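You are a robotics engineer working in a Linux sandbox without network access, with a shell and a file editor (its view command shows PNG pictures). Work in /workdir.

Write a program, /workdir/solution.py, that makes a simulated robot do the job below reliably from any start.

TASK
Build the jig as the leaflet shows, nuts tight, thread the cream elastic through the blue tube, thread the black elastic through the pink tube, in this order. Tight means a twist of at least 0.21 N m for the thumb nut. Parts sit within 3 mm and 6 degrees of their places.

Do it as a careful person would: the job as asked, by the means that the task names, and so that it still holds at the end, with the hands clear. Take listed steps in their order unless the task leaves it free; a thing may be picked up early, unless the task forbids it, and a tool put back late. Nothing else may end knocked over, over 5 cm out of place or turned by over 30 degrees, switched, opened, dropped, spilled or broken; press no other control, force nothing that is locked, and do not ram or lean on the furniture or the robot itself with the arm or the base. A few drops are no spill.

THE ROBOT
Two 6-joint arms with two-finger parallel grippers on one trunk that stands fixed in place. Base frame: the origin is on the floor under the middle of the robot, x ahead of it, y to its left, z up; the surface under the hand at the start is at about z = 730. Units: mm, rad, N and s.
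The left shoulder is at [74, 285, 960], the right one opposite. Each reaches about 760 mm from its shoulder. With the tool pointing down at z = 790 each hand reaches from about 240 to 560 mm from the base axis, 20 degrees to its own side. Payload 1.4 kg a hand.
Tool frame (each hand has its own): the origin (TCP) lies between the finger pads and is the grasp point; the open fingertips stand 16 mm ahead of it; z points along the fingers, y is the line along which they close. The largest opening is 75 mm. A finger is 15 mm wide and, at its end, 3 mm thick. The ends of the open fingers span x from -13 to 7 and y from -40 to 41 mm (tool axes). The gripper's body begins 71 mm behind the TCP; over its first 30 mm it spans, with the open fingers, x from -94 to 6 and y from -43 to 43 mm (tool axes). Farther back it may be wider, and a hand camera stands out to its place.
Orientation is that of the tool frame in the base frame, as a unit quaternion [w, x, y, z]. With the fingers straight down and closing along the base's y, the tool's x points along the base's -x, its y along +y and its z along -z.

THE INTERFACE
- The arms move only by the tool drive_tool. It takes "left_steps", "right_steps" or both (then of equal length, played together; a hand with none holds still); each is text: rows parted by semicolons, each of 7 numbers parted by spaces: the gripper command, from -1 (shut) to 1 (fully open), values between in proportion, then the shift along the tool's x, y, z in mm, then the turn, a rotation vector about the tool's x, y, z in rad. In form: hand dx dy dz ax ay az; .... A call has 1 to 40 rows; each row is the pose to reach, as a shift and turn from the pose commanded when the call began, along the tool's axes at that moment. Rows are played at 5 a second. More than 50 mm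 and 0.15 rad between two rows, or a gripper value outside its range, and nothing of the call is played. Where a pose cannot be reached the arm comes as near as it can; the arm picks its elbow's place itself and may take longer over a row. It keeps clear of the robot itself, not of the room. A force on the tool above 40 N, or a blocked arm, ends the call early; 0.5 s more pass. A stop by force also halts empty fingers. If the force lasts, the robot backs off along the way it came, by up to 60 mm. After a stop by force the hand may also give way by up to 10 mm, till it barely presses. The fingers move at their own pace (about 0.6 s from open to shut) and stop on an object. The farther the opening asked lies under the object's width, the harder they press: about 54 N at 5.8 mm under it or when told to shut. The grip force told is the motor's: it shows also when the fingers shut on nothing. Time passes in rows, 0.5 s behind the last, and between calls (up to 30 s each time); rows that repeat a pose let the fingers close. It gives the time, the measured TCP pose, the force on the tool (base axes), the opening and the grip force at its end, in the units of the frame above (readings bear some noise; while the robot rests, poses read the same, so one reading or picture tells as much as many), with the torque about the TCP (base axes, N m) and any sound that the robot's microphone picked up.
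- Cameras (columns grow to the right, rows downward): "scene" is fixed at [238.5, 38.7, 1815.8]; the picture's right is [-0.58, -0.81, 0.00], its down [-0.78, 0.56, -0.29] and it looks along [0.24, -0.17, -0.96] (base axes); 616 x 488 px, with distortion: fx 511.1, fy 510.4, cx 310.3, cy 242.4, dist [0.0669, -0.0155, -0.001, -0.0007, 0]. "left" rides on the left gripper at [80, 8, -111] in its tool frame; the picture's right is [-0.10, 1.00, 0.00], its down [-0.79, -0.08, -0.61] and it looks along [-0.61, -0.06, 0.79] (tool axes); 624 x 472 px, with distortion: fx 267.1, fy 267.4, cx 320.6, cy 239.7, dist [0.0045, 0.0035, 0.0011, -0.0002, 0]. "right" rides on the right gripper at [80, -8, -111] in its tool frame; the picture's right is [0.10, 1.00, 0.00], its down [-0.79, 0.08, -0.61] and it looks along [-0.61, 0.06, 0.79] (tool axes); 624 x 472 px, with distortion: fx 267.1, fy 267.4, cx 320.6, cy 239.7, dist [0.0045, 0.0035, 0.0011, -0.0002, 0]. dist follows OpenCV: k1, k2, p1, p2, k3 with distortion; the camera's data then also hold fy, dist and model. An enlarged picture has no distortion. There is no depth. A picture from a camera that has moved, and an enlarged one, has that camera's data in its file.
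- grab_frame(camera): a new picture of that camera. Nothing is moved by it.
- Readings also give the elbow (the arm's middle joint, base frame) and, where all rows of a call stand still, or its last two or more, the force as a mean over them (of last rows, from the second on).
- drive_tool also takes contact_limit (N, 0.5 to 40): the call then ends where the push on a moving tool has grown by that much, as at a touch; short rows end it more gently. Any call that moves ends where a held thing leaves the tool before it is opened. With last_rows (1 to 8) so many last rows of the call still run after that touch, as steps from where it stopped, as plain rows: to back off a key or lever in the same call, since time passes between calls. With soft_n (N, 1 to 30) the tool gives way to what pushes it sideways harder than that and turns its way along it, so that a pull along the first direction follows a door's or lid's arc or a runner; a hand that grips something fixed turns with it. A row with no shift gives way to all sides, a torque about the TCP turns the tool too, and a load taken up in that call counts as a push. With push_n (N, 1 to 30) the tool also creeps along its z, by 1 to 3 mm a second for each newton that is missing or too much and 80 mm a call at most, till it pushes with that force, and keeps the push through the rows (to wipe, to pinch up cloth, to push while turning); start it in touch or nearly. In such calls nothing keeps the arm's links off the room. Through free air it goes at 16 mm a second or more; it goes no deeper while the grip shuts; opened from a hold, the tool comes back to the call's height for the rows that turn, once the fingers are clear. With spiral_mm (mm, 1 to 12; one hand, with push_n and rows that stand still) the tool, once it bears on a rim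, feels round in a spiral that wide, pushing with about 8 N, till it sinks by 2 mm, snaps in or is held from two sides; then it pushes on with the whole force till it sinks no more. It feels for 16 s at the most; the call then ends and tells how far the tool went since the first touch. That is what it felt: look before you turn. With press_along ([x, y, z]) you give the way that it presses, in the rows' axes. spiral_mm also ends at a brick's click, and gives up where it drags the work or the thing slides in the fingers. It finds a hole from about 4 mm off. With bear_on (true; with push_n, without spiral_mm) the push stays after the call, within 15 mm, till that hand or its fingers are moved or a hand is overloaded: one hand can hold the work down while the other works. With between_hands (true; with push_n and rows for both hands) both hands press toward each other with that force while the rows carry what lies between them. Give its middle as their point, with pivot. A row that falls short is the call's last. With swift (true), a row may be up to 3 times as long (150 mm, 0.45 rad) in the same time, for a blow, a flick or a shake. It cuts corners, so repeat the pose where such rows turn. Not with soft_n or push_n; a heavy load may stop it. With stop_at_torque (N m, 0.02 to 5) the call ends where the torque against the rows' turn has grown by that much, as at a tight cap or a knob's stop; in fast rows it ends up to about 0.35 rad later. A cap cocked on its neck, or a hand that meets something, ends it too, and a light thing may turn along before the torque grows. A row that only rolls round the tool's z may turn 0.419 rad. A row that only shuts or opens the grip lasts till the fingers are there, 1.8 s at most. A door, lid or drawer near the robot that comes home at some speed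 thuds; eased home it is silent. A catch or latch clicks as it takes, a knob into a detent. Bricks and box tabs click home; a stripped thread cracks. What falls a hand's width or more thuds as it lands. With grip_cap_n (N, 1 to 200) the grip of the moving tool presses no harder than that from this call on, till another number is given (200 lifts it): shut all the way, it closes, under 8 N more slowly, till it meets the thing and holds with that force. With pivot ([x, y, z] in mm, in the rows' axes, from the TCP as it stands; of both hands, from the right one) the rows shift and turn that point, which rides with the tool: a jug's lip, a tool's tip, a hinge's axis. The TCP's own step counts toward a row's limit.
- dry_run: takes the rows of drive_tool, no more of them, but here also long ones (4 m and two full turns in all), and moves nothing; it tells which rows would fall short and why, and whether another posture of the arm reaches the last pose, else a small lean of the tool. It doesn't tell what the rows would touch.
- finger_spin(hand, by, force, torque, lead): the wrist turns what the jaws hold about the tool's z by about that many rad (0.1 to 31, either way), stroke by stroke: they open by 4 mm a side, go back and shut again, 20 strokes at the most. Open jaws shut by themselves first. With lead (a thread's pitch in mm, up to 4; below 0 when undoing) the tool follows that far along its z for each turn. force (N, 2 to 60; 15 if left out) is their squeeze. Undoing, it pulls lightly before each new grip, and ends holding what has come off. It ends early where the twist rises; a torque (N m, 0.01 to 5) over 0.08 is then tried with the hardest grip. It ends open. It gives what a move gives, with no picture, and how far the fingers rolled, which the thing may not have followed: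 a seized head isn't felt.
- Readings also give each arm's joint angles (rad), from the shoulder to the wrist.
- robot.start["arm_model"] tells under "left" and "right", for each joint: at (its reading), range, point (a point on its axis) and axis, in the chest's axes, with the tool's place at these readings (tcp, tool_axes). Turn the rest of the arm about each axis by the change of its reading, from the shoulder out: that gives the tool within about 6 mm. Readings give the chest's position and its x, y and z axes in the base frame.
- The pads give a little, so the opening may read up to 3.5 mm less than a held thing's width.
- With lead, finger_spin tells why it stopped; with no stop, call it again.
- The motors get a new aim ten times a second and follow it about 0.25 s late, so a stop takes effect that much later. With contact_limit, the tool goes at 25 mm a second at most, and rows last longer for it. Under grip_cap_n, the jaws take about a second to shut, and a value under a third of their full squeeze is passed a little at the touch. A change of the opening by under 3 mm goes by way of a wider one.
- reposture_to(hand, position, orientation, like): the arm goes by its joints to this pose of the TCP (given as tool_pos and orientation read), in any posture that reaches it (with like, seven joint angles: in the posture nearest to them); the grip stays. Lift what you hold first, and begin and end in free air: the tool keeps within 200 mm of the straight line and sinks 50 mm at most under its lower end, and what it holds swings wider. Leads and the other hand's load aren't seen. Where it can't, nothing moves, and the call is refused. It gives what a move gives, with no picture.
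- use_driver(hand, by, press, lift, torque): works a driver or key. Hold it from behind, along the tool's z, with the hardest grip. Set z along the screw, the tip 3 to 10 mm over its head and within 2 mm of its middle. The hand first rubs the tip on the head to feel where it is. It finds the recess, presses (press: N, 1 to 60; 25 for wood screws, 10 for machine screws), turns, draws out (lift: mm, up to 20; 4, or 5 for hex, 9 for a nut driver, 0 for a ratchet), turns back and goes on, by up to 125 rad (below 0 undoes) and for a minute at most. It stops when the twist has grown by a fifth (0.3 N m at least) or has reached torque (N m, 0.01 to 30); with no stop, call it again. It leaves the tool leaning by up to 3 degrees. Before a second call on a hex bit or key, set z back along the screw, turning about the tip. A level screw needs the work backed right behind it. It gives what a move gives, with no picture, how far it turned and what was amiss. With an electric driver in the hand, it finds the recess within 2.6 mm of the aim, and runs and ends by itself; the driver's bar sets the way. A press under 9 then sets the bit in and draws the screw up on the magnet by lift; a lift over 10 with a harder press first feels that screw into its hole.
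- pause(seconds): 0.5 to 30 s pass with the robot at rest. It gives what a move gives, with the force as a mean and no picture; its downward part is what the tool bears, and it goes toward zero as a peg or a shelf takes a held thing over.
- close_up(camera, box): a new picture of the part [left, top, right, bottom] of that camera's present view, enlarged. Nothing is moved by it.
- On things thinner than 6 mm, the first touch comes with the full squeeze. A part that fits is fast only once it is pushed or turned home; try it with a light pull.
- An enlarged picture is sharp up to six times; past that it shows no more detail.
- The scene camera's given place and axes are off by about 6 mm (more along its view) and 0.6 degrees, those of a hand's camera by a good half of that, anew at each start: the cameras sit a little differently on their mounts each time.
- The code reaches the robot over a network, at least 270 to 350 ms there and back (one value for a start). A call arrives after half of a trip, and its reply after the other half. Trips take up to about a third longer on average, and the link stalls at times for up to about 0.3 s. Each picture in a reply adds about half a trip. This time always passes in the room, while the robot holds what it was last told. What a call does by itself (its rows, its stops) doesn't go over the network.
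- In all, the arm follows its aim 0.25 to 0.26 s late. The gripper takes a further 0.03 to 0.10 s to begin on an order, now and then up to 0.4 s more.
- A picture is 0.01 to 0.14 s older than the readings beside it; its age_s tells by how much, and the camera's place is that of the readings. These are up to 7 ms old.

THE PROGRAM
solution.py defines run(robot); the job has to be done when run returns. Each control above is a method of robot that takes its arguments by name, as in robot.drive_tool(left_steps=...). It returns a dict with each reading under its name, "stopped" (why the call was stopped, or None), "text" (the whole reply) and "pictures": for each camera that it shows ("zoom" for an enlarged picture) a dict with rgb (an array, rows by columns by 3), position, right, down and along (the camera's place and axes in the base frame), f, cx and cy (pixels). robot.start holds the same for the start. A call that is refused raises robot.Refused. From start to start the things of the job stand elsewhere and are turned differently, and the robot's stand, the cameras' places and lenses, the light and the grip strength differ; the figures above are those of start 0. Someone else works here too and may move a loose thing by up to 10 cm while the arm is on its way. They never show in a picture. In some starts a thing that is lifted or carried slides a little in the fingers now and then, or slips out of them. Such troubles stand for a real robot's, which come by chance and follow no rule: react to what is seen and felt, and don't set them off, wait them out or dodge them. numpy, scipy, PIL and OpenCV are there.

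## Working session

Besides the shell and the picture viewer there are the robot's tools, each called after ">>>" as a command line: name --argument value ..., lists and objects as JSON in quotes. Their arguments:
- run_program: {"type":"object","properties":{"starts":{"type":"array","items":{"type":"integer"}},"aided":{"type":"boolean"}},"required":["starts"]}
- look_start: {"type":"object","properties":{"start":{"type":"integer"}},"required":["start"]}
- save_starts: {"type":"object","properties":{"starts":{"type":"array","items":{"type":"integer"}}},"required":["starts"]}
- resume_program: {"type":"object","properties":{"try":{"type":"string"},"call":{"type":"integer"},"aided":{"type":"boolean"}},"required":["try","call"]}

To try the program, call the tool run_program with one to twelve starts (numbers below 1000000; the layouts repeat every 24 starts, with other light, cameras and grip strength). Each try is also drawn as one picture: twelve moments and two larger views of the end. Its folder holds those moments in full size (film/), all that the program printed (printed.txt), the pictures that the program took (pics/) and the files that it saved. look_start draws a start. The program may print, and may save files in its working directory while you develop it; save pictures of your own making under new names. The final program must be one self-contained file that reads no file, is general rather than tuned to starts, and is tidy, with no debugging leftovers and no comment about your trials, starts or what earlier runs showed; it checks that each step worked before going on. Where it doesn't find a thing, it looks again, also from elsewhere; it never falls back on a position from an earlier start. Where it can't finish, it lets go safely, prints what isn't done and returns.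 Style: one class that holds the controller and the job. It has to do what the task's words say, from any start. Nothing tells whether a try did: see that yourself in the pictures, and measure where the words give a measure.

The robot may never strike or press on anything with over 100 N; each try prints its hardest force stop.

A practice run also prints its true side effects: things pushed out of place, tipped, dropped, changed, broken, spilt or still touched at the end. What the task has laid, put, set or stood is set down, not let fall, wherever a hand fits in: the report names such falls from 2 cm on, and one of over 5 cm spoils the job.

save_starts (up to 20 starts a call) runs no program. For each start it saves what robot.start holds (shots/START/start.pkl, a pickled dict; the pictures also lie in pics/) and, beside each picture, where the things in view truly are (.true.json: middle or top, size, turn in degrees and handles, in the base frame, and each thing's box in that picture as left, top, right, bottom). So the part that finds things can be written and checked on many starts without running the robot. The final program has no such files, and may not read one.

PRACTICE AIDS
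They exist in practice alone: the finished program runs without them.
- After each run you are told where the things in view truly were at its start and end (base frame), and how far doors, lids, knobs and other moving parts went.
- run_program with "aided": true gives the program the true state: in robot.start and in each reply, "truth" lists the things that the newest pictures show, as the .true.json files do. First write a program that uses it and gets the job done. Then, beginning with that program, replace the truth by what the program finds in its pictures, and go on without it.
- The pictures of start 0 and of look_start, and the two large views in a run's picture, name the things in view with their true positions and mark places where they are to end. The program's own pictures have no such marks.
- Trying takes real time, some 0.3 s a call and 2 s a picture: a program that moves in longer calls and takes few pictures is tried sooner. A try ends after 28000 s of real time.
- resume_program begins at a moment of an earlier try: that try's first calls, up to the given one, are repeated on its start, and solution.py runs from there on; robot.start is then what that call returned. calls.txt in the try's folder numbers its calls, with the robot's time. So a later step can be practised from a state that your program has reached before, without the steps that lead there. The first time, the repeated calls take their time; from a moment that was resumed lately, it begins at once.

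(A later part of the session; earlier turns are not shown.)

```bash
cd /workdir; cat dev/kin.py dev/shapes.py dev/consts.py dev/arm.py
```

```text
import numpy as np
import cv2
from scipy.spatial import cKDTree
from scipy.spatial.transform import Rotation

TABLE = 730.0
UP = np.array([0.0, 0.0, 1.0])
SIDE = {"right": 1.0, "left": -1.0}
JOINT_LO = np.array([-2.583, -1.535, 0.035, -1.535, 0.035, -2.059])
JOINT_HI = np.array([3.019, 2.059, 3.054, 1.535, 3.106, 2.059])
TOOL_AT_ZERO = np.array([[0.0, 0.0, 1.0], [0.0, 1.0, 0.0], [-1.0, 0.0, 0.0]])
UPPER, FORE, FORE_BEND = 264.0, np.hypot(245.0, 60.0), np.arctan2(60.0, 245.0)
WRIST_TO_TCP = np.array([44.0, 0.0, 166.3])


def unit(v):
    v = np.asarray(v, float)
    return v / np.linalg.norm(v)


def rot(v):
    return cv2.Rodrigues(np.asarray(v, float))[0]


def rotvec(R):
    return Rotation.from_matrix(R).as_rotvec()


def rx(a):
    c, s = np.cos(a), np.sin(a)
    return np.array([[1, 0, 0], [0, c, -s], [0, s, c]])


def ry(a):
    c, s = np.cos(a), np.sin(a)
    return np.array([[c, 0, s], [0, 1, 0], [-s, 0, c]])


def rz(a):
    c, s = np.cos(a), np.sin(a)
    return np.array([[c, -s, 0], [s, c, 0], [0, 0, 1]])


def pose(R=None, p=(0, 0, 0)):
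    T = np.eye(4)
    if R is not None:
        T[:3, :3] = R
    T[:3, 3] = p
    return T


def inv(T):
    return pose(T[:3, :3].T, -T[:3, :3].T @ T[:3, 3])


def apply(T, pts):
    return np.asarray(pts, float) @ T[:3, :3].T + T[:3, 3]


def wrap(a, period=2 * np.pi):
    return (a + period / 2) % period - period / 2


def heading(a):
    return np.array([np.cos(a), np.sin(a), 0.0])


def hand_frame(camera_side, tilt=0.0):
    """Fingers down, the camera toward the azimuth camera_side; tilt swings the tips that way."""
    return rz(camera_side) @ ry(-tilt) @ np.diag([1.0, -1.0, -1.0])


def shoulder(hand):
    return np.array([60.0, -300.0 * SIDE[hand], 960.0])


def forward(hand, q):
    s = SIDE[hand]
    fore, pitch = q[1] + q[2] - np.pi / 2 - FORE_BEND, q[1] + q[2] + q[3] - np.pi / 2
    out = 20 + UPPER * np.sin(q[1]) + FORE * np.cos(fore) + 74 * np.cos(pitch)
    high = UPPER * np.cos(q[1]) - FORE * np.sin(fore) - 74 * np.sin(pitch)
    yaw = rz(s * q[0])
    R = yaw @ ry(pitch) @ rz(-s * (q[4] - np.pi / 2)) @ rx(s * q[5]) @ TOOL_AT_ZERO
    return pose(R, shoulder(hand) + yaw @ [out, 0, high] + R @ WRIST_TO_TCP)


def inverse(hand, T):
    """Joint angles with the elbow up, or None beyond the arm's length; ranges aren't checked."""
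    s = SIDE[hand]
    w = T[:3, 3] - T[:3, :3] @ WRIST_TO_TCP - shoulder(hand)
    yaw = np.arctan2(w[1], w[0])
    M = rz(-yaw) @ T[:3, :3] @ TOOL_AT_ZERO.T
    pitch, swing = np.arctan2(-M[2, 0], M[0, 0]), np.arcsin(np.clip(M[1, 0], -1, 1))
    roll = np.arctan2(-M[1, 2], M[1, 1])
    out, high = np.hypot(w[0], w[1]) - 20 - 74 * np.cos(pitch), w[2] + 74 * np.sin(pitch)
    d = np.hypot(out, high)
    if not 60 < d < UPPER + FORE:
        return None
    q2 = np.arctan2(out, high) - np.arccos((UPPER ** 2 + d * d - FORE ** 2) / (2 * UPPER * d))
    q3 = np.arccos((d * d - UPPER ** 2 - FORE ** 2) / (2 * UPPER * FORE)) + FORE_BEND
    return np.array([s * yaw, q2, q3, pitch + np.pi / 2 - q2 - q3, np.pi / 2 - s * swing, s * roll])


def slack(hand, T):
    """How far (rad) the nearest joint stays from its end; below zero the pose is out of reach."""
    q = inverse(hand, T)
    if q is None:
        return -1.0
    return min((q - JOINT_LO).min(), (JOINT_HI - q).min(), q[2] - FORE_BEND - 0.2)


# ---------------------------------------------------------------- the parts' shapes

def segment(a, b, n):
    """n samples along an edge, as rows of point and direction."""
    a, b = np.array(a, float), np.array(b, float)
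    t = (np.arange(n) + 0.5) / n * 0.9 + 0.05
    return np.hstack([a + t[:, None] * (b - a), np.tile(unit(b - a), (n, 1))])


def circle(r, z, n, x=0.0):
    a = np.arange(n) * 2 * np.pi / n
    c, s, o = np.cos(a), np.sin(a), np.zeros(n)
    return np.stack([x + r * c, r * s, o + z, -s, c, o], 1)


def drum(r, z0, z1, x=0.0):
    return np.vstack([circle(r, z, 32, x)[:, :3] for z in (z0, z1)])


def box(a, b):
    return False, np.minimum(a, b).astype(float), np.maximum(a, b).astype(float)


def rod(r, z0, z1, x=0.0):
    return True, np.array([x - r, -r, z0], float), np.array([x + r, r, z1], float)


def surface(is_round, lo, hi, gap=4.0):
    """Points all over a solid."""
    steps = [np.linspace(a, b, int((b - a) / gap) + 2) for a, b in zip(lo, hi)]
    if is_round:
        r, x = (hi[0] - lo[0]) / 2, (hi[0] + lo[0]) / 2
        rings = [(r, z) for z in steps[2]] + [(k, z) for z in (lo[2], hi[2]) for k in np.arange(1, r, gap)]
        return np.vstack([circle(k, z, int(1.6 * k) + 4, x)[:, :3] for k, z in rings])
    grid = np.stack(np.meshgrid(*steps), -1).reshape(-1, 3)
    return grid[((grid == lo) | (grid == hi)).any(1)]


class Shape:
    """solids give occlusion and clearance; lines (creases, rims) and convex hulls give edges."""

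    def __init__(self, solids, lines=(), hulls=(), colour=None, spacing=3.0):
        self.solids, self.hulls, self.colour, self.spacing = solids, hulls, colour, spacing
        self.lines = np.vstack(lines) if len(lines) else np.zeros((0, 6))
        self.corners = np.vstack([self.lines[:, :3], *hulls])
        self.radius = max(np.linalg.norm(np.maximum(-lo, hi)) for _, lo, hi in solids)
        self.cloud = np.vstack([surface(*solid) for solid in solids])
        self.cloud = self.cloud[self.distance(self.cloud) > -0.1]
        self.cloud = self.cloud[np.unique(np.rint(self.cloud / 3), axis=0, return_index=True)[1]]

    def outline(self, eye):
        """Samples of the hulls' silhouettes as seen from eye, running clockwise in a picture."""
        found = [np.zeros((0, 6))]
        for points in self.hulls:
            ahead = unit(points.mean(0) - eye)
            right = unit(np.cross(np.eye(3)[np.argmin(np.abs(ahead))], ahead))
            d = (points - eye) @ np.array([right, np.cross(ahead, right), ahead]).T
            flat = (1000 * d[:, :2] / np.maximum(d[:, 2:], 1.0)).astype(np.float32)
            ring = points[cv2.convexHull(flat, returnPoints=False)[:, 0]]
            step = np.roll(ring, -1, 0) - ring
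            size = np.linalg.norm(step, axis=1)
            ends = np.cumsum(size)
            s = np.arange(self.spacing / 2, ends[-1], self.spacing)
            i = np.searchsorted(ends, s)
            along = step[i] / size[i, None]
            found.append(np.hstack([ring[i] + along * (s - ends[i] + size[i])[:, None], along]))
        return np.vstack(found)

    def hides(self, points, eye, shrink):
        """Which points lie behind the solids, seen from eye."""
        ray = eye - points
        ray = np.where(np.abs(ray) < 1e-6, 1e-6, ray)
        hidden = np.zeros(len(points), bool)
        for is_round, lo, hi in self.solids:
            a, b = (lo + shrink - points) / ray, (hi - shrink - points) / ray
            enter, leave = np.minimum(a, b).max(1), np.maximum(a, b).min(1)
            if is_round:
                o, d = points[:, :2] - (lo + hi)[:2] / 2, ray[:, :2]
                dd, od = (d * d).sum(1), (o * d).sum(1)
                root = od * od - dd * ((o * o).sum(1) - ((hi[0] - lo[0]) / 2 - shrink) ** 2)
                half = np.sqrt(np.maximum(root, 0))
                enter, leave = np.maximum(enter, (-od - half) / dd), np.minimum(leave, (-od + half) / dd)
            hidden |= (enter < leave) & (leave > 0) & (enter < 1)
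        return hidden

    def distance(self, points):
        """Signed distance of the points from the solids."""
        best = np.full(len(points), np.inf)
        for is_round, lo, hi in self.solids:
            off = np.abs(points - (lo + hi) / 2)
            if is_round:
                d = np.stack([np.hypot(off[:, 0], off[:, 1]) - (hi[0] - lo[0]) / 2,
                              off[:, 2] - (hi[2] - lo[2]) / 2], 1)
            else:
                d = off - (hi - lo) / 2
            best = np.minimum(best, np.linalg.norm(np.maximum(d, 0), axis=1) + np.minimum(d.max(1), 0))
        return best


AXIS_Z, LANE_Y, STUD_X, STUD_TOP = 58.0, 45.0, 34.5, 104.0
RAIL_IN, RAIL_OUT = 26.0, 43.0


def base_shape():
    """The jig base: origin under its middle, x along the pipes, the FRONT label toward -y."""
    solids = [box((-65, -80, 0), (65, 80, 20)), box((-43, -70, 0), (43, 70, 35.5)),
              box((-43, -27.3, 0), (43, 27.3, 44))]
    lines, hulls = [], []
    arc = np.linspace(-1.35, 1.35, 8)
    for s in (-1, 1):
        solids += [box((-43, s * 62.8, 0), (43, s * 70, 44)), box((s * 26, -70, 0), (s * 43, 70, 45.3)),
                   box((s * 26, -32.4, 0), (s * 43, 32.4, 58)), rod(4, 0, STUD_TOP, s * STUD_X)]
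        hulls.append(np.vstack([drum(3.9, 60, STUD_TOP - 0.8, s * STUD_X), drum(3.2, 61, STUD_TOP, s * STUD_X)]))
        for z in (0.3, 10, 19.8):
            lines += [segment((s * 65, -80, z), (s * 65, 80, z), 20), segment((-65, s * 80, z), (65, s * 80, z), 16)]
        lines += [segment((s * 43, -70, 20), (s * 43, 70, 20), 10), segment((-43, s * 70, 20), (43, s * 70, 20), 6)]
        lines += [segment((-26, s * y, 44), (26, s * y, 44), 8) for y in (27.3, 62.9, 70)]
        lines += [segment((s * x, -32.4, 58), (s * x, 32.4, 58), 16) for x in (26.1, 42.9)]
        for t in (-1, 1):
            solids.append(box((s * 26, t * 57.8, 0), (s * 43, t * 70, 58)))
            lines.append(segment((s * 65, t * 80, 0), (s * 65, t * 80, 20), 4))
            lines += [segment((s * 26, t * y, 58), (s * 43, t * y, 58), 4) for y in (32.4, 57.8, 70)]
            for x in (26.1, 42.9):
                lines += [segment((s * x, t * 70, 20), (s * x, t * 70, 58), 6),
                          segment((s * x, t * 57.8, 58), (s * x, t * 70, 58), 3),
                          np.stack([0 * arc + s * x, t * LANE_Y + 12.7 * np.sin(arc), 58 - 12.7 * np.cos(arc),
                                    0 * arc, np.cos(arc), np.sin(arc)], 1)]
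    return Shape(solids, lines, hulls)


def bar_shape():
    lines = []
    for s in (-1, 1):
        lines.append(circle(4.6, s * 6, 20))
        for t in (-1, 1):
            lines += [segment((-62.5, s * 7.8, t * 5.9), (62.5, s * 7.8, t * 5.9), 28),
                      segment((s * 62.4, -8, t * 5.9), (s * 62.4, 8, t * 5.9), 6)]
    return Shape([box((-62.5, -8, -6), (62.5, 8, 6))], lines)


def tube_shape(colour):
    return Shape([rod(22, -24, 24)], [circle(14, z, 36) for z in (-24, 24)],
                 [np.vstack([drum(21.5, -21, 21), drum(18, -24, 24)])], colour)


def bodkin_shape(colour):
    """The point is toward +x."""
    sections = [(-75, 3, 1.5), (-73, 4, 2.5), (62, 4, 2.5), (75, 1.0, 1.0)]
    hull = [(x, s * w * a, t * h * b) for x, w, h in sections for s in (-1, 1) for t in (-1, 1)
            for a, b in ((1, 0.55), (0.72, 1))]
    return Shape([box((-75, -4, -2.5), (75, 4, 2.5))], hulls=[np.array(hull)], colour=colour, spacing=2.0)


SHAPES = {
    "base": base_shape(),
    "blue": tube_shape("blue"),
    "pink": tube_shape("pink"),
    "pipe": Shape([rod(12.5, -44, 44)], [circle(10.6, z, 24) for z in (-44, 44)], [drum(12.45, -44, 44)]),
    "bar": bar_shape(),
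    "nut": Shape([rod(15, -2, 8), rod(8.5, -8, 0)], [circle(4.15, z, 24) for z in (-8, 8)],
                 [np.vstack([drum(14.75, -1.3, 7.2), drum(14, -2, 8)])], "yellow", spacing=2.0),
    "red": bodkin_shape("red"),
    "yellow": bodkin_shape("yellow"),
}

# A finger in slices along the tool's z: z, its back edge's x, its thickness.
FINGER = np.array([(16, -6, 3), (0, -20, 7.5), (-22, -42, 15), (-36, -60, 23), (-48, -94, 27), (-65, -94, 27)], float)


HAND = Shape([box((-94, -45, -92), (7, 45, -60)), rod(31, -140, -88, -44), rod(45, -205, -135, -44),
              box((-20, -15, -130), (80, 15, -118)), box((73, -20, -135), (101, 20, -107))])


def hand_distance(points, opening):
    """Signed distance from the gripper and its camera, for points in the tool's frame."""
    x, y, z = points.T
    back, thick = (np.interp(-z, -FINGER[:, 0], FINGER[:, i]) for i in (1, 2))
    out = np.abs(y) - opening / 2
    d = np.stack([np.maximum(x - 7, 0.7 * (back - x)), np.maximum(-out, 0.93 * (out - thick)),
                  np.maximum(z - 16, -65 - z)], 1)
    return np.minimum(np.linalg.norm(np.maximum(d, 0), axis=1) + np.minimum(d.max(1), 0), HAND.distance(points))


def hand_corners(opening):
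    """The gripper's outermost points."""
    fingers = [(x, s * (opening / 2 + y), z) for z, back, thick in FINGER
               for x in (back, 7) for y in (0, thick) for s in (-1, 1)]
    body = [(x, y, z) for x in (-94, 7) for y in (-45, 45) for z in (-60, -92)]
    wrist = [(x, y, z) for x in (-80, -8) for y in (-36, 36) for z in (-135, -205)]
    camera = [(87 + x, y, z - 121) for x, z in ((15, 2), (-2, 15), (2, -15), (-15, -2)) for y in (-20, 20)]
    return np.array(fingers + body + wrist + camera)


def gripper_hulls(opening):
    """Convex pieces of the gripper that its own camera sees."""
    pieces = [[(x, y, z) for x in (-94, 8) for y in (-45, 45) for z in (-62, -92)],
              [(x, y, z) for x in (-74, -10) for y in (-32, 32) for z in (-85, -135)]]
    for s in (-1, 1):
        for pair in zip(FINGER, FINGER[1:]):
            pieces.append([(x, s * (opening / 2 + y), z) for z, back, thick in pair
                           for x in (back, 7) for y in (0, thick)])
    return [np.array(p, float) for p in pieces]


KIT = {"blue": 1, "pink": 1, "pipe": 2, "bar": 2, "nut": 2}
NAMES = {"blue": "blue tube", "pink": "pink tube", "pipe": "guide pipe", "bar": "clamp bar", "nut": "thumb nut",
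         "red": "cream elastic's bodkin", "yellow": "black elastic's bodkin"}
GRIPPED = {"blue": 44, "pink": 44, "pipe": 25, "bar": 12, "nut": 16, "red": 4, "yellow": 4}
SCAN = {"right": [(0.45, 270, 990, 0.03), (0.45, 400, 1000, -0.3), (-0.2, 400, 1000, -0.3), (-0.45, 280, 990, 0.03)],
        "left": [(0.0, 280, 990, 0.0), (-0.3, 400, 990, -0.35), (-0.65, 300, 990, 0.0)]}
CALIBRATION = {"right": [(180, -45, 0, 320), (100, -10, -0.45, 300), (100, 25, -0.35, 300), (180, -22, 0, 300),
                         (260, -10, 0.45, 300), (260, 25, 0.35, 300)],
               "left": [(180, -40, 0, 330), (130, -25, -0.5, 320), (230, -25, 0.5, 320), (180, -15, 0, 300)]}
TUBE_LEAN = 0.22


# ---------------------------------------------------------------- the controller and the job

BAND = np.array([[-6, -24, -13, -11, -8, -10], [5, 13, 13, 11, 8, 10]]) / 1e3
JUMP = np.array([2.5, 4.0, 3.5, 2.5, 2.5, 2.5]) / 1e3
OTHER = {"right": "left", "left": "right"}
GRID = np.stack(np.meshgrid(np.arange(120, 860, 5.0), np.arange(-800, 400, 5.0), [TABLE], indexing="ij"), -1)[:, :, 0]


class Trouble(Exception):
    """A step didn't work out."""


class Part:
    """A loose part: its kind, its pose as last seen, and its place in the jig once it sits there."""

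    def __init__(self, kind, T):
        self.kind, self.shape, self.T, self.seat = kind, SHAPES[kind], T, None

    @property
    def upright(self):
        return abs(self.T[2, 2]) > 0.7

    def points(self, T=None):
        return apply(self.T if T is None else T, self.shape.cloud)


def moved(T, shift):
    return pose(T[:3, :3], T[:3, 3] + shift)


def between(A, B, t):
    return pose(A[:3, :3] @ rot(t * rotvec(A[:3, :3].T @ B[:3, :3])), A[:3, 3] + t * (B[:3, 3] - A[:3, 3]))


def gap(A, B):
    """Distance and angle between two poses."""
    cos = (np.trace(A[:3, :3].T @ B[:3, :3]) - 1) / 2
    return np.linalg.norm(A[:3, 3] - B[:3, 3]), np.arccos(np.clip(cos, -1, 1))


def straight(A, B, step=20.0):
    """Poses on the way from A (left out) to B."""
    far, turn = gap(A, B)
    n = int(max(far / step, turn / 0.12)) + 1
    return [between(A, B, (i + 1) / n) for i in range(n)]


def azimuth(v):
    return np.arctan2(v[1], v[0])


def bearing(hand, point):
    """Azimuth and level distance of a point from the hand's shoulder."""
    v = (point - shoulder(hand))[:2]
    return azimuth(v), np.linalg.norm(v)


def post(hand, outward, reach, height, tilt=0.0):
    """A pose in the arm's own plane, the camera toward the robot; outward is away from the other arm."""
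    a = -SIDE[hand] * outward
    return pose(hand_frame(a + np.pi, tilt), shoulder(hand) * [1, 1, 0] + reach * heading(a) + height * UP)


def look_pose(hand, target, side, tilt, distance, lean=0.0):
    """A pose from which the camera sees the target well clear of the fingers."""
    R = hand_frame(side, tilt) @ rx(lean)
    return pose(R, target - R @ ([80, -8 * SIDE[hand], -111] + distance * unit([-0.225, 0.02 * SIDE[hand], 1.087])))
```

```bash
cd /workdir; cat dev/plan.py dev/job.py dev/calib.py
```

```text
def level(T, like):
    """T with no more tilt than like has."""
    return pose(rz(rotvec(T[:3, :3] @ like[:3, :3].T)[2]) @ like[:3, :3], T[:3, 3])


def squared(grip, kind):
    """The pose in the hand that the flat pads force on a part: centred, its long axis across the closing line."""
    long = 0 if kind in ("bar", "red", "yellow") else 2
    axis = grip[:3, long]
    flat = unit(axis * [1, 0, 1])
    turn = rot(np.cross(axis, flat) / np.sinc(np.arccos(np.clip(axis @ flat, -1, 1)) / np.pi))
    pad = np.array([0, 0, 10.0])
    return pose(turn @ grip[:3, :3], (pad + turn @ (grip[:3, 3] - pad)) * [1, 0, 1])


FOOTPRINT = np.array([(x, y, 0) for x in np.linspace(-65, 65, 9) for y in np.linspace(-80, 80, 11)])


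def in_the_way(cloud, way):
    """Whether the base, at any of these poses, comes near the points."""
    return any((np.abs(apply(inv(B), cloud)[:, :2]) < [65 + 24, 80 + 24]).all(1).any() for B in way)


def drag_path(A, B):
    """The base's poses from A to B; it turns mostly toward the end."""
    n = len(straight(A, B, 15))
    return [pose(between(A, B, t ** 1.5)[:3, :3], between(A, B, t)[:3, 3]) for t in np.arange(1, n + 1) / n]


def exit_side(B):
    """Azimuth, in the base's own axes, of the pipes' end that is toward the right arm."""
    return 0.0 if B[1, 0] < 0 else np.pi


def robot_side(B):
    """Azimuth, in the base's own axes, of its long side's direction that is toward the robot."""
    return np.pi / 2 * np.sign(B[:2, 1] @ (shoulder("right") - B[:3, 3])[:2])


def lane_seat(y, side=0.0, lean=0.0):
    """A tube's or pipe's pose in the base, its axis toward side, rolled away from the studs by lean."""
    return pose(rx(-np.sign(y) * lean) @ hand_frame(side, np.pi / 2), [0, y, AXIS_Z])


def tube_poses(y, side):
    """The hand's usual poses, in the base's axes, when it lays a tube."""
    T = lane_seat(y, side, TUBE_LEAN) @ pose(ry(np.radians(-55)), [10, 0, 0])
    return [T, moved(T, 55 * UP)]


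def pipe_poses(y):
    """The hand's usual poses, in the base's axes, when it slides a pipe in."""
    return [pose(hand_frame(0, tilt), [x, y, z]) for x, z, tilt in
            ((-120, 80, 0.44), (-118, 66, 0.44), (-88, 66, 0.44), (-57, 66, 0.44), (-85, 100, 0), (-50, 54, 0))]


class Job:
    def __init__(self, robot):
        self.robot, self.reply = robot, robot.start
        self.lens = {h: {k: robot.start["pictures"][h][k] for k in ("f", "cx", "cy")} for h in SIDE}
        self.cal = Calibration({h: inv(self.reading(h)) @ camera_pose(robot.start["pictures"][h]) for h in SIDE})
        self.aim = {h: self.joints(h) for h in SIDE}
        self.lag = {h: np.zeros(6) for h in SIDE}
        self.opening = {h: 75.0 for h in SIDE}
        self.tint = {h: None for h in SIDE}
        self.held = {h: None for h in SIDE}
        self.in_hand = {h: None for h in SIDE}
        self.parts, self.base_known, self.rounds, self.site = [], False, 0, None
        self.room = np.full(GRID.shape[:2], 1e3)
        self.fixtures = np.zeros((0, 3))

    # ------------------------------------------------------------ readings

    def reading(self, hand):
        w, x, y, z = self.reply[hand + "_orientation"]
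        return pose(Rotation.from_quat([x, y, z, w]).as_matrix(), self.reply[hand + "_tool_pos"])

    def joints(self, hand):
        q = inverse(hand, self.reading(hand))
        return np.delete(self.reply[hand + "_joint angles"], 2) if q is None else q

    def tool(self, hand):
        return self.cal.tool(hand, self.joints(hand))

    def width(self, hand):
        return self.reply[hand + "_width"]

    # ------------------------------------------------------------ moving

    def play(self, hand, aims, hold=2, step=46.0, **options):
        """Send the motors through these joint aims. False where the rows were cut short."""
        poses, last = [], self.aim[hand]
        for aim in aims:
            far, turn = gap(forward(hand, last), forward(hand, aim))
            n = int(max(far / step, turn / 0.135)) + 1
            poses += [last + (aim - last) * (i + 1) / n for i in range(n)]
            last = aim
        poses += [last] * hold
        for first in range(0, len(poses), 40):
            back, chunk = inv(forward(hand, self.aim[hand])), poses[first:first + 40]
            rows = [[self.opening[hand] / 37.5 - 1, *untwist(back @ forward(hand, q))] for q in chunk]
            text = ";".join(" ".join("%.4f" % v for v in row) for row in rows)
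            self.reply = self.robot.drive_tool(**{hand + "_steps": text}, **options)
            self.aim[hand] = chunk[-1]
            if self.reply["stopped"] or "out of reach" in self.reply["text"]:
                self.resync(hand)
                return False
        return True

    def resync(self, hand):
        self.aim[hand], self.lag[hand] = self.joints(hand), np.zeros(6)

    def follow(self, hand, poses, touching=False, **options):
        """Pass through true tool poses, each joint's aim leading by what its friction holds back."""
        q, lag, aims = self.joints(hand), self.lag[hand], []
        for T in poses:
            goal = self.cal.readings(hand, T)
            if goal is None:
                raise Trouble("a pose is out of reach")
            lag, q = np.clip(lag + 20 * (goal - q), *BAND), goal
            aims.append(goal + lag)
        self.lag[hand] = lag
        done = self.play(hand, aims, **options)
        if done and not touching:
            self.aim[hand] = self.aim[hand] + 0.5 * np.clip(self.joints(hand) - q, -0.02, 0.02)
        return done

    def line(self, hand, T, step=30.0, **options):
        return self.follow(hand, straight(self.tool(hand), T, step), **options)

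    def settle(self, hand, T, within=1.0, point=(0, 0, 10), weights=(1, 1, 1), tries=4):
        """Trim the pose. Joints stick and jump, so only those are moved that gain more than they scatter."""
        scale = np.r_[weights, [60.0] * 3]

        def miss(q):
            now = self.cal.tool(hand, q)
            return scale * np.r_[apply(T, point) - apply(now, point), rotvec(T[:3, :3] @ now[:3, :3].T)]

        for _ in range(tries):
            q, lag = self.joints(hand), self.lag[hand]
            error = miss(q)
            J = np.column_stack([(error - miss(q + 1e-4 * e)) / 1e-4 for e in np.eye(6)])
            least, choice = max(error @ error - within ** 2, 0), None
            for bits in range(1, 64):
                used = np.array([bits >> i & 1 for i in range(6)], bool)
                change = np.zeros(6)
                change[used] = np.linalg.lstsq(J[:, used], error, rcond=None)[0]
                scatter = JUMP * used * np.where(change * lag > 0, 1.0, 1.3)
                left = np.sum((error - J @ change) ** 2) + np.sum((J * scatter) ** 2) * 0.6
                if left < least:
                    least, choice = left, change
            if choice is None:
                break
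            self.lag[hand] = np.where(choice == 0, lag, np.where(choice > 0, BAND[1], BAND[0]))
            self.play(hand, [self.aim[hand] + choice + 0.85 * (self.lag[hand] - lag)], hold=2)
        return np.linalg.norm(miss(self.joints(hand))[:3])

    def fingers(self, hand, opening, **options):
        self.opening[hand] = float(np.clip(opening, 0, 75))
        self.play(hand, [], hold=2, **options)
        return self.width(hand)

    # ------------------------------------------------------------ finding a way

    def things(self, *skip):
        """Shape and pose of all that is known to lie about."""
        found = [(p.shape, p.T) for p in self.parts if p not in skip and p not in self.held.values()]
        return found + ([(SHAPES["base"], self.cal.base())] if self.base_known and "base" not in skip else [])

    def obstacles(self, hand, *skip):
        other = self.tool(OTHER[hand])
        points = [apply(T, shape.cloud) for shape, T in self.things(*skip)]
        return np.vstack(points + [self.fixtures, apply(other, HAND.cloud[::6]), apply(other, hand_corners(75))])

    def clearance(self, hand, T, points, opening=None, floor=TABLE):
        """Least distance of the hand at T, and of what it holds, from the points, the floor and the trunk."""
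        opening = self.width(hand) if opening is None else opening
        corners = apply(T, hand_corners(opening))
        room = min(corners[:, 2].min() - floor, np.maximum(corners[:, 0] - 115, corners[:, 2] - 1000).min(), 40.0)
        local = apply(inv(T), points[np.abs(points - T[:3, 3]).max(1) < 260])
        near = local[(np.abs(local - [0, 0, -90]) < [145, 105, 150]).all(1)]
        if len(near):
            room = min(room, hand_distance(near, opening).min())
        if self.held[hand]:
            shape, grip = self.held[hand].shape, self.in_hand[hand]
            near = apply(inv(grip), local[np.abs(local - grip[:3, 3]).max(1) < shape.radius + 40])
            room = min(room, apply(T @ grip, shape.corners)[:, 2].min() - floor, shape.distance(near).min(initial=40))
        return room

    def slack(self, hand, T):
        q = self.cal.readings(hand, T)
        return -1.0 if q is None else min(slack(hand, T), slack(hand, forward(hand, q)))

    def raised(self, hand, T, level):
        """T lifted till the hand and its load are above that level, and drawn in as far as reach demands."""
        low = apply(T, hand_corners(self.width(hand)))[:, 2].min()
        if self.held[hand]:
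            low = min(low, apply(T @ self.in_hand[hand], self.held[hand].shape.corners)[:, 2].min())
        inward = -heading(bearing(hand, T[:3, 3])[0])
        for pull in (0, 20, 45, 80, 120, -30, -60):
            up = moved(T, max(level - low, 0) * UP + pull * inward)
            if self.slack(hand, up) > 0.03:
                return up
        return T

    def sweep(self, hand, A, B):
        """Poses from A to B with all joints turning evenly."""
        a, b = inverse(hand, A), inverse(hand, B)
        if a is None or b is None:
            return straight(A, B)
        fine = [forward(hand, a + (b - a) * t) for t in np.linspace(0, 1, 9)]
        far, turn = np.max([gap(x, y) for x, y in zip(fine, fine[1:])], 0) * 8
        n = int(max(far / 38, turn / 0.12)) + 1
        return [forward(hand, a + (b - a) * (i + 1) / n) for i in range(n)]

    def route(self, hand, goal):
        """The lowest way to the goal that keeps clear of everything known."""
        start, points = self.tool(hand), self.obstacles(hand)
        ends = [(T, self.clearance(hand, T, points)) for T in (start, goal)]
        best, best_room = None, -np.inf
        for level in (0, 765, 800, 850, 885, 920, None):
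            stops = [self.raised(hand, T, 885 if level is None else level) for T in (start, goal)]
            if level is None:
                stops.insert(1, post(hand, -SIDE[hand] * bearing(hand, start[:3, 3] / 2 + goal[:3, 3] / 2)[0], 320, 980))
            path = straight(start, stops[0], 30)
            for A, B in zip(stops, stops[1:]):
                path += self.sweep(hand, A, B)
            path += straight(stops[-1], goal, 30)
            room = np.inf
            for A, B in zip([start] + path, path):
                for T in (between(A, B, 0.5), B):
                    wanted = min([18] + [spare - 1 + 0.12 * gap(T, end)[0] for end, spare in ends])
                    room = min(room, self.clearance(hand, T, points) - wanted, 1e3 * self.slack(hand, T) + 40)
                if room <= best_room:
                    break
            if room > best_room:
                best, best_room = path, room
            if room >= 0:
                break
        if best_room < -12:
            raise Trouble("no clear way for the " + hand + " arm")
        return [B for A, B in zip([start] + best, best) if max(gap(A, B)) > 1e-3] or [goal]

    def travel(self, hand, goal, **options):
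        for _ in range(2):
            if self.follow(hand, self.route(hand, goal), **options):
                return
            self.check_hold(hand)
            self.line(hand, self.raised(hand, self.tool(hand), 860))
        raise Trouble("the " + hand + " arm was stopped on its way")

    def park(self, hand):
        self.travel(hand, post(hand, 0.45, 260, 990), hold=0)

    # ------------------------------------------------------------ looking

    def look(self, hand, points=None, margin=20.0):
        """A picture of the hand's camera, enlarged on the points with that much (mm) around them."""
        lens, size = self.lens[hand], np.array([624.0, 472.0])
        lo, hi = np.zeros(2), size
        if points is not None:
            near = apply(inv(self.cal.camera(hand, self.joints(hand))), np.reshape(points, (-1, 3)))
            depth = np.maximum(near[:, 2:], 40)
            uv, pad = lens["f"] * near[:, :2] / depth + [lens["cx"], lens["cy"]], lens["f"] * margin / depth
            lo, hi = np.clip((uv - pad).min(0), 0, size), np.clip((uv + pad).max(0), 0, size)
            half = size * np.clip(((hi - lo) / size).max(), 1 / 6, 1) / 2
            middle = np.clip((lo + hi) / 2, half, size - half)
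            lo, hi = middle - half, middle + half
        picture = self.robot.close_up(camera=hand, box=[int(round(v)) for v in (*lo, *hi)])["pictures"]["zoom"]
        q = inverse(hand, camera_pose(picture) @ inv(self.cal.given[hand]))
        q = self.joints(hand) if q is None else q
        view = View(picture, hand, q, self.width(hand), self.cal.mount(hand), self.cal.camera(hand, q), self.tint[hand])
        if self.tint[hand] is None:
            self.tint[hand] = view.table
        return view

    def repose(self, view):
        view.cam, view.mount = self.cal.camera(view.hand, view.joints), self.cal.mount(view.hand)

    def viewpoint(self, hand, target, distance, toward=None, steep=0.95):
        """Go where the camera sees the target from about that elevation, and from the azimuth toward."""
        q, points, choices = self.joints(hand), self.obstacles(hand), []
        for side in bearing(hand, target)[0] + np.pi + np.linspace(-1.8, 1.8, 13):
            for tilt in np.radians([-55, -40, -25, -10, 5, 20, 35]):
                for lean in (0, -0.4, 0.4):
                    T = look_pose(hand, target, side, tilt, distance, lean)
                    goal = inverse(hand, T)
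                    if goal is not None:
                        eye = unit(apply(T, [80, 0, -111]) - target)
                        cost = 0.25 * np.abs(goal - q).max() + 2 * abs(np.arcsin(eye[2]) - steep) + 0.3 * abs(lean)
                        if toward is not None:
                            cost += 1.5 * abs(wrap(azimuth(eye) - toward)) * np.cos(steep)
                        choices.append((cost, T))
        for _, T in sorted(choices, key=lambda c: c[0]):
            if self.slack(hand, T) > 0.06 and self.clearance(hand, T, points) > 20:
                return self.travel(hand, T)
        raise Trouble("no place to look from")

    def base_in(self, view, doubt=0.0):
        """Take in a sight of the base. Gives its pose as this view has it, or None."""
        fit = find_base(view, self.cal.base(), doubt, self.things("base") + self.loads())
        if fit.score < 0.5 or fit.count < 40:
            return None
        seen = inv(view.cam) @ fit.T
        if self.cal.see_base(view, fit) > 5:
            self.cal.set_base(fit.T, 10.0)
            self.cal.see_base(view, fit)
        self.repose(view)
        for part in self.parts:
            if part.seat is not None:
                part.T = self.cal.base() @ part.seat
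        return view.cam @ seen

    def loads(self):
        return [(self.held[h].shape, self.tool(h) @ self.in_hand[h]) for h in SIDE if self.held[h]]

    def check_hold(self, hand):
        """Raise where the fingers have lost their part."""
        part = self.held[hand]
        if part and self.width(hand) < 0.5 * GRIPPED[part.kind]:
            part.T = self.tool(hand) @ self.in_hand[hand]
            part.T[2, 3] = TABLE + 20
            self.held[hand] = None
            raise Trouble("the " + NAMES[part.kind] + " slipped out of the fingers")


# ---------------------------------------------------------------- self-calibration

class Calibration:
    """Kalman filter over each arm's joint offsets, sag and camera mount, and the jig base's place.

    The base stands level on the table, so every sight of it tells how the camera truly lies.
    """

    FIRST = {"right": 0, "left": 15}
    SPREAD = np.r_[np.radians([1.2, 1.2, 1.2, 3.0, 2.0, 4.0]), np.radians([0.5, 0.5, 0.3]),
                   [3.5] * 3, np.radians([0.35] * 3)]
    PLAY = np.radians([0.15, 0.15, 0.15, 0.25, 0.25, 0.3])

    def __init__(self, mounts):
        self.given = mounts
        self.x = np.zeros(33)
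        self.P = np.diag(np.r_[self.SPREAD, self.SPREAD, 1e3, 1e3, 3.0] ** 2)

    def offsets(self, hand, q, x=None):
        x = (self.x if x is None else x)[self.FIRST[hand]:]
        hand_arm = np.cos(q[1] + q[2] + q[3] - np.pi / 2) * np.sin(q[4])
        fore_arm = 0.7 * np.cos(q[1] + q[2] - np.pi / 2 - FORE_BEND) + 0.3 * hand_arm
        return x[:6] + np.r_[0, x[6:9] * [0.9 * np.sin(q[1]) + 0.6 * fore_arm, fore_arm, hand_arm], 0, 0]

    def tool(self, hand, q, x=None):
        """The true tool pose at these joint readings."""
        return forward(hand, q + self.offsets(hand, q, x))

    def readings(self, hand, T):
        """The joint readings at which the tool truly has this pose, or None."""
        q = inverse(hand, T)
        return None if q is None else q - self.offsets(hand, q - self.offsets(hand, q))

    def mount(self, hand, x=None):
        x = (self.x if x is None else x)[self.FIRST[hand]:]
        return pose(rot(x[12:15]) @ self.given[hand][:3, :3], self.given[hand][:3, 3] + x[9:12])

    def camera(self, hand, q, x=None):
        return self.tool(hand, q, x) @ self.mount(hand, x)

    def base(self, x=None):
        x = self.x if x is None else x
        return pose(rz(x[32]), [x[30], x[31], TABLE])

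    def set_base(self, T, spread=30.0):
        self.x[30:] = T[0, 3], T[1, 3], np.arctan2(T[1, 0], T[0, 0])
        self.P[30:, :], self.P[:, 30:] = 0, 0
        self.P[30:, 30:] = np.diag([spread, spread, spread / 100]) ** 2

    def update(self, hand, misfit, noise, gate):
        """Take in one observation, unless it lies more than gate standard deviations off."""
        x, first = self.x.copy(), self.FIRST[hand]
        for _ in range(3):
            r, J = misfit(x), np.zeros((len(noise), 33))
            for i in [*range(first, first + 15), 30, 31, 32]:
                J[:, i] = (misfit(x + 1e-4 * np.eye(33)[i]) - r) / 1e-4
            spin = J[:, first:first + 6] * self.PLAY
            S = J @ self.P @ J.T + noise + spin @ spin.T
            surprise = r + J @ (self.x - x)
            K = self.P @ J.T @ np.linalg.inv(S)
            x = self.x - K @ surprise
        distance = np.sqrt(surprise @ np.linalg.solve(S, surprise))
        if distance < gate:
            self.x, self.P = x, self.P - K @ S @ K.T
        return distance

    def see_base(self, view, fit):
        seen = inv(view.cam) @ fit.T
        noise = np.linalg.inv(fit.information / 4 + 1e-4 * np.eye(6))
        noise += np.diag([0.3] * 3 + [0.001] * 3) ** 2
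        return self.update(
            view.hand, lambda x: untwist(inv(seen) @ inv(self.camera(view.hand, view.joints, x)) @ self.base(x)),
            noise, 7.0)

    def see_point(self, hand, in_camera, in_tool, spread):
        return self.update(hand, lambda x: apply(self.mount(hand, x), in_camera) - in_tool,
                           np.eye(3) * spread ** 2, 5.0)
```

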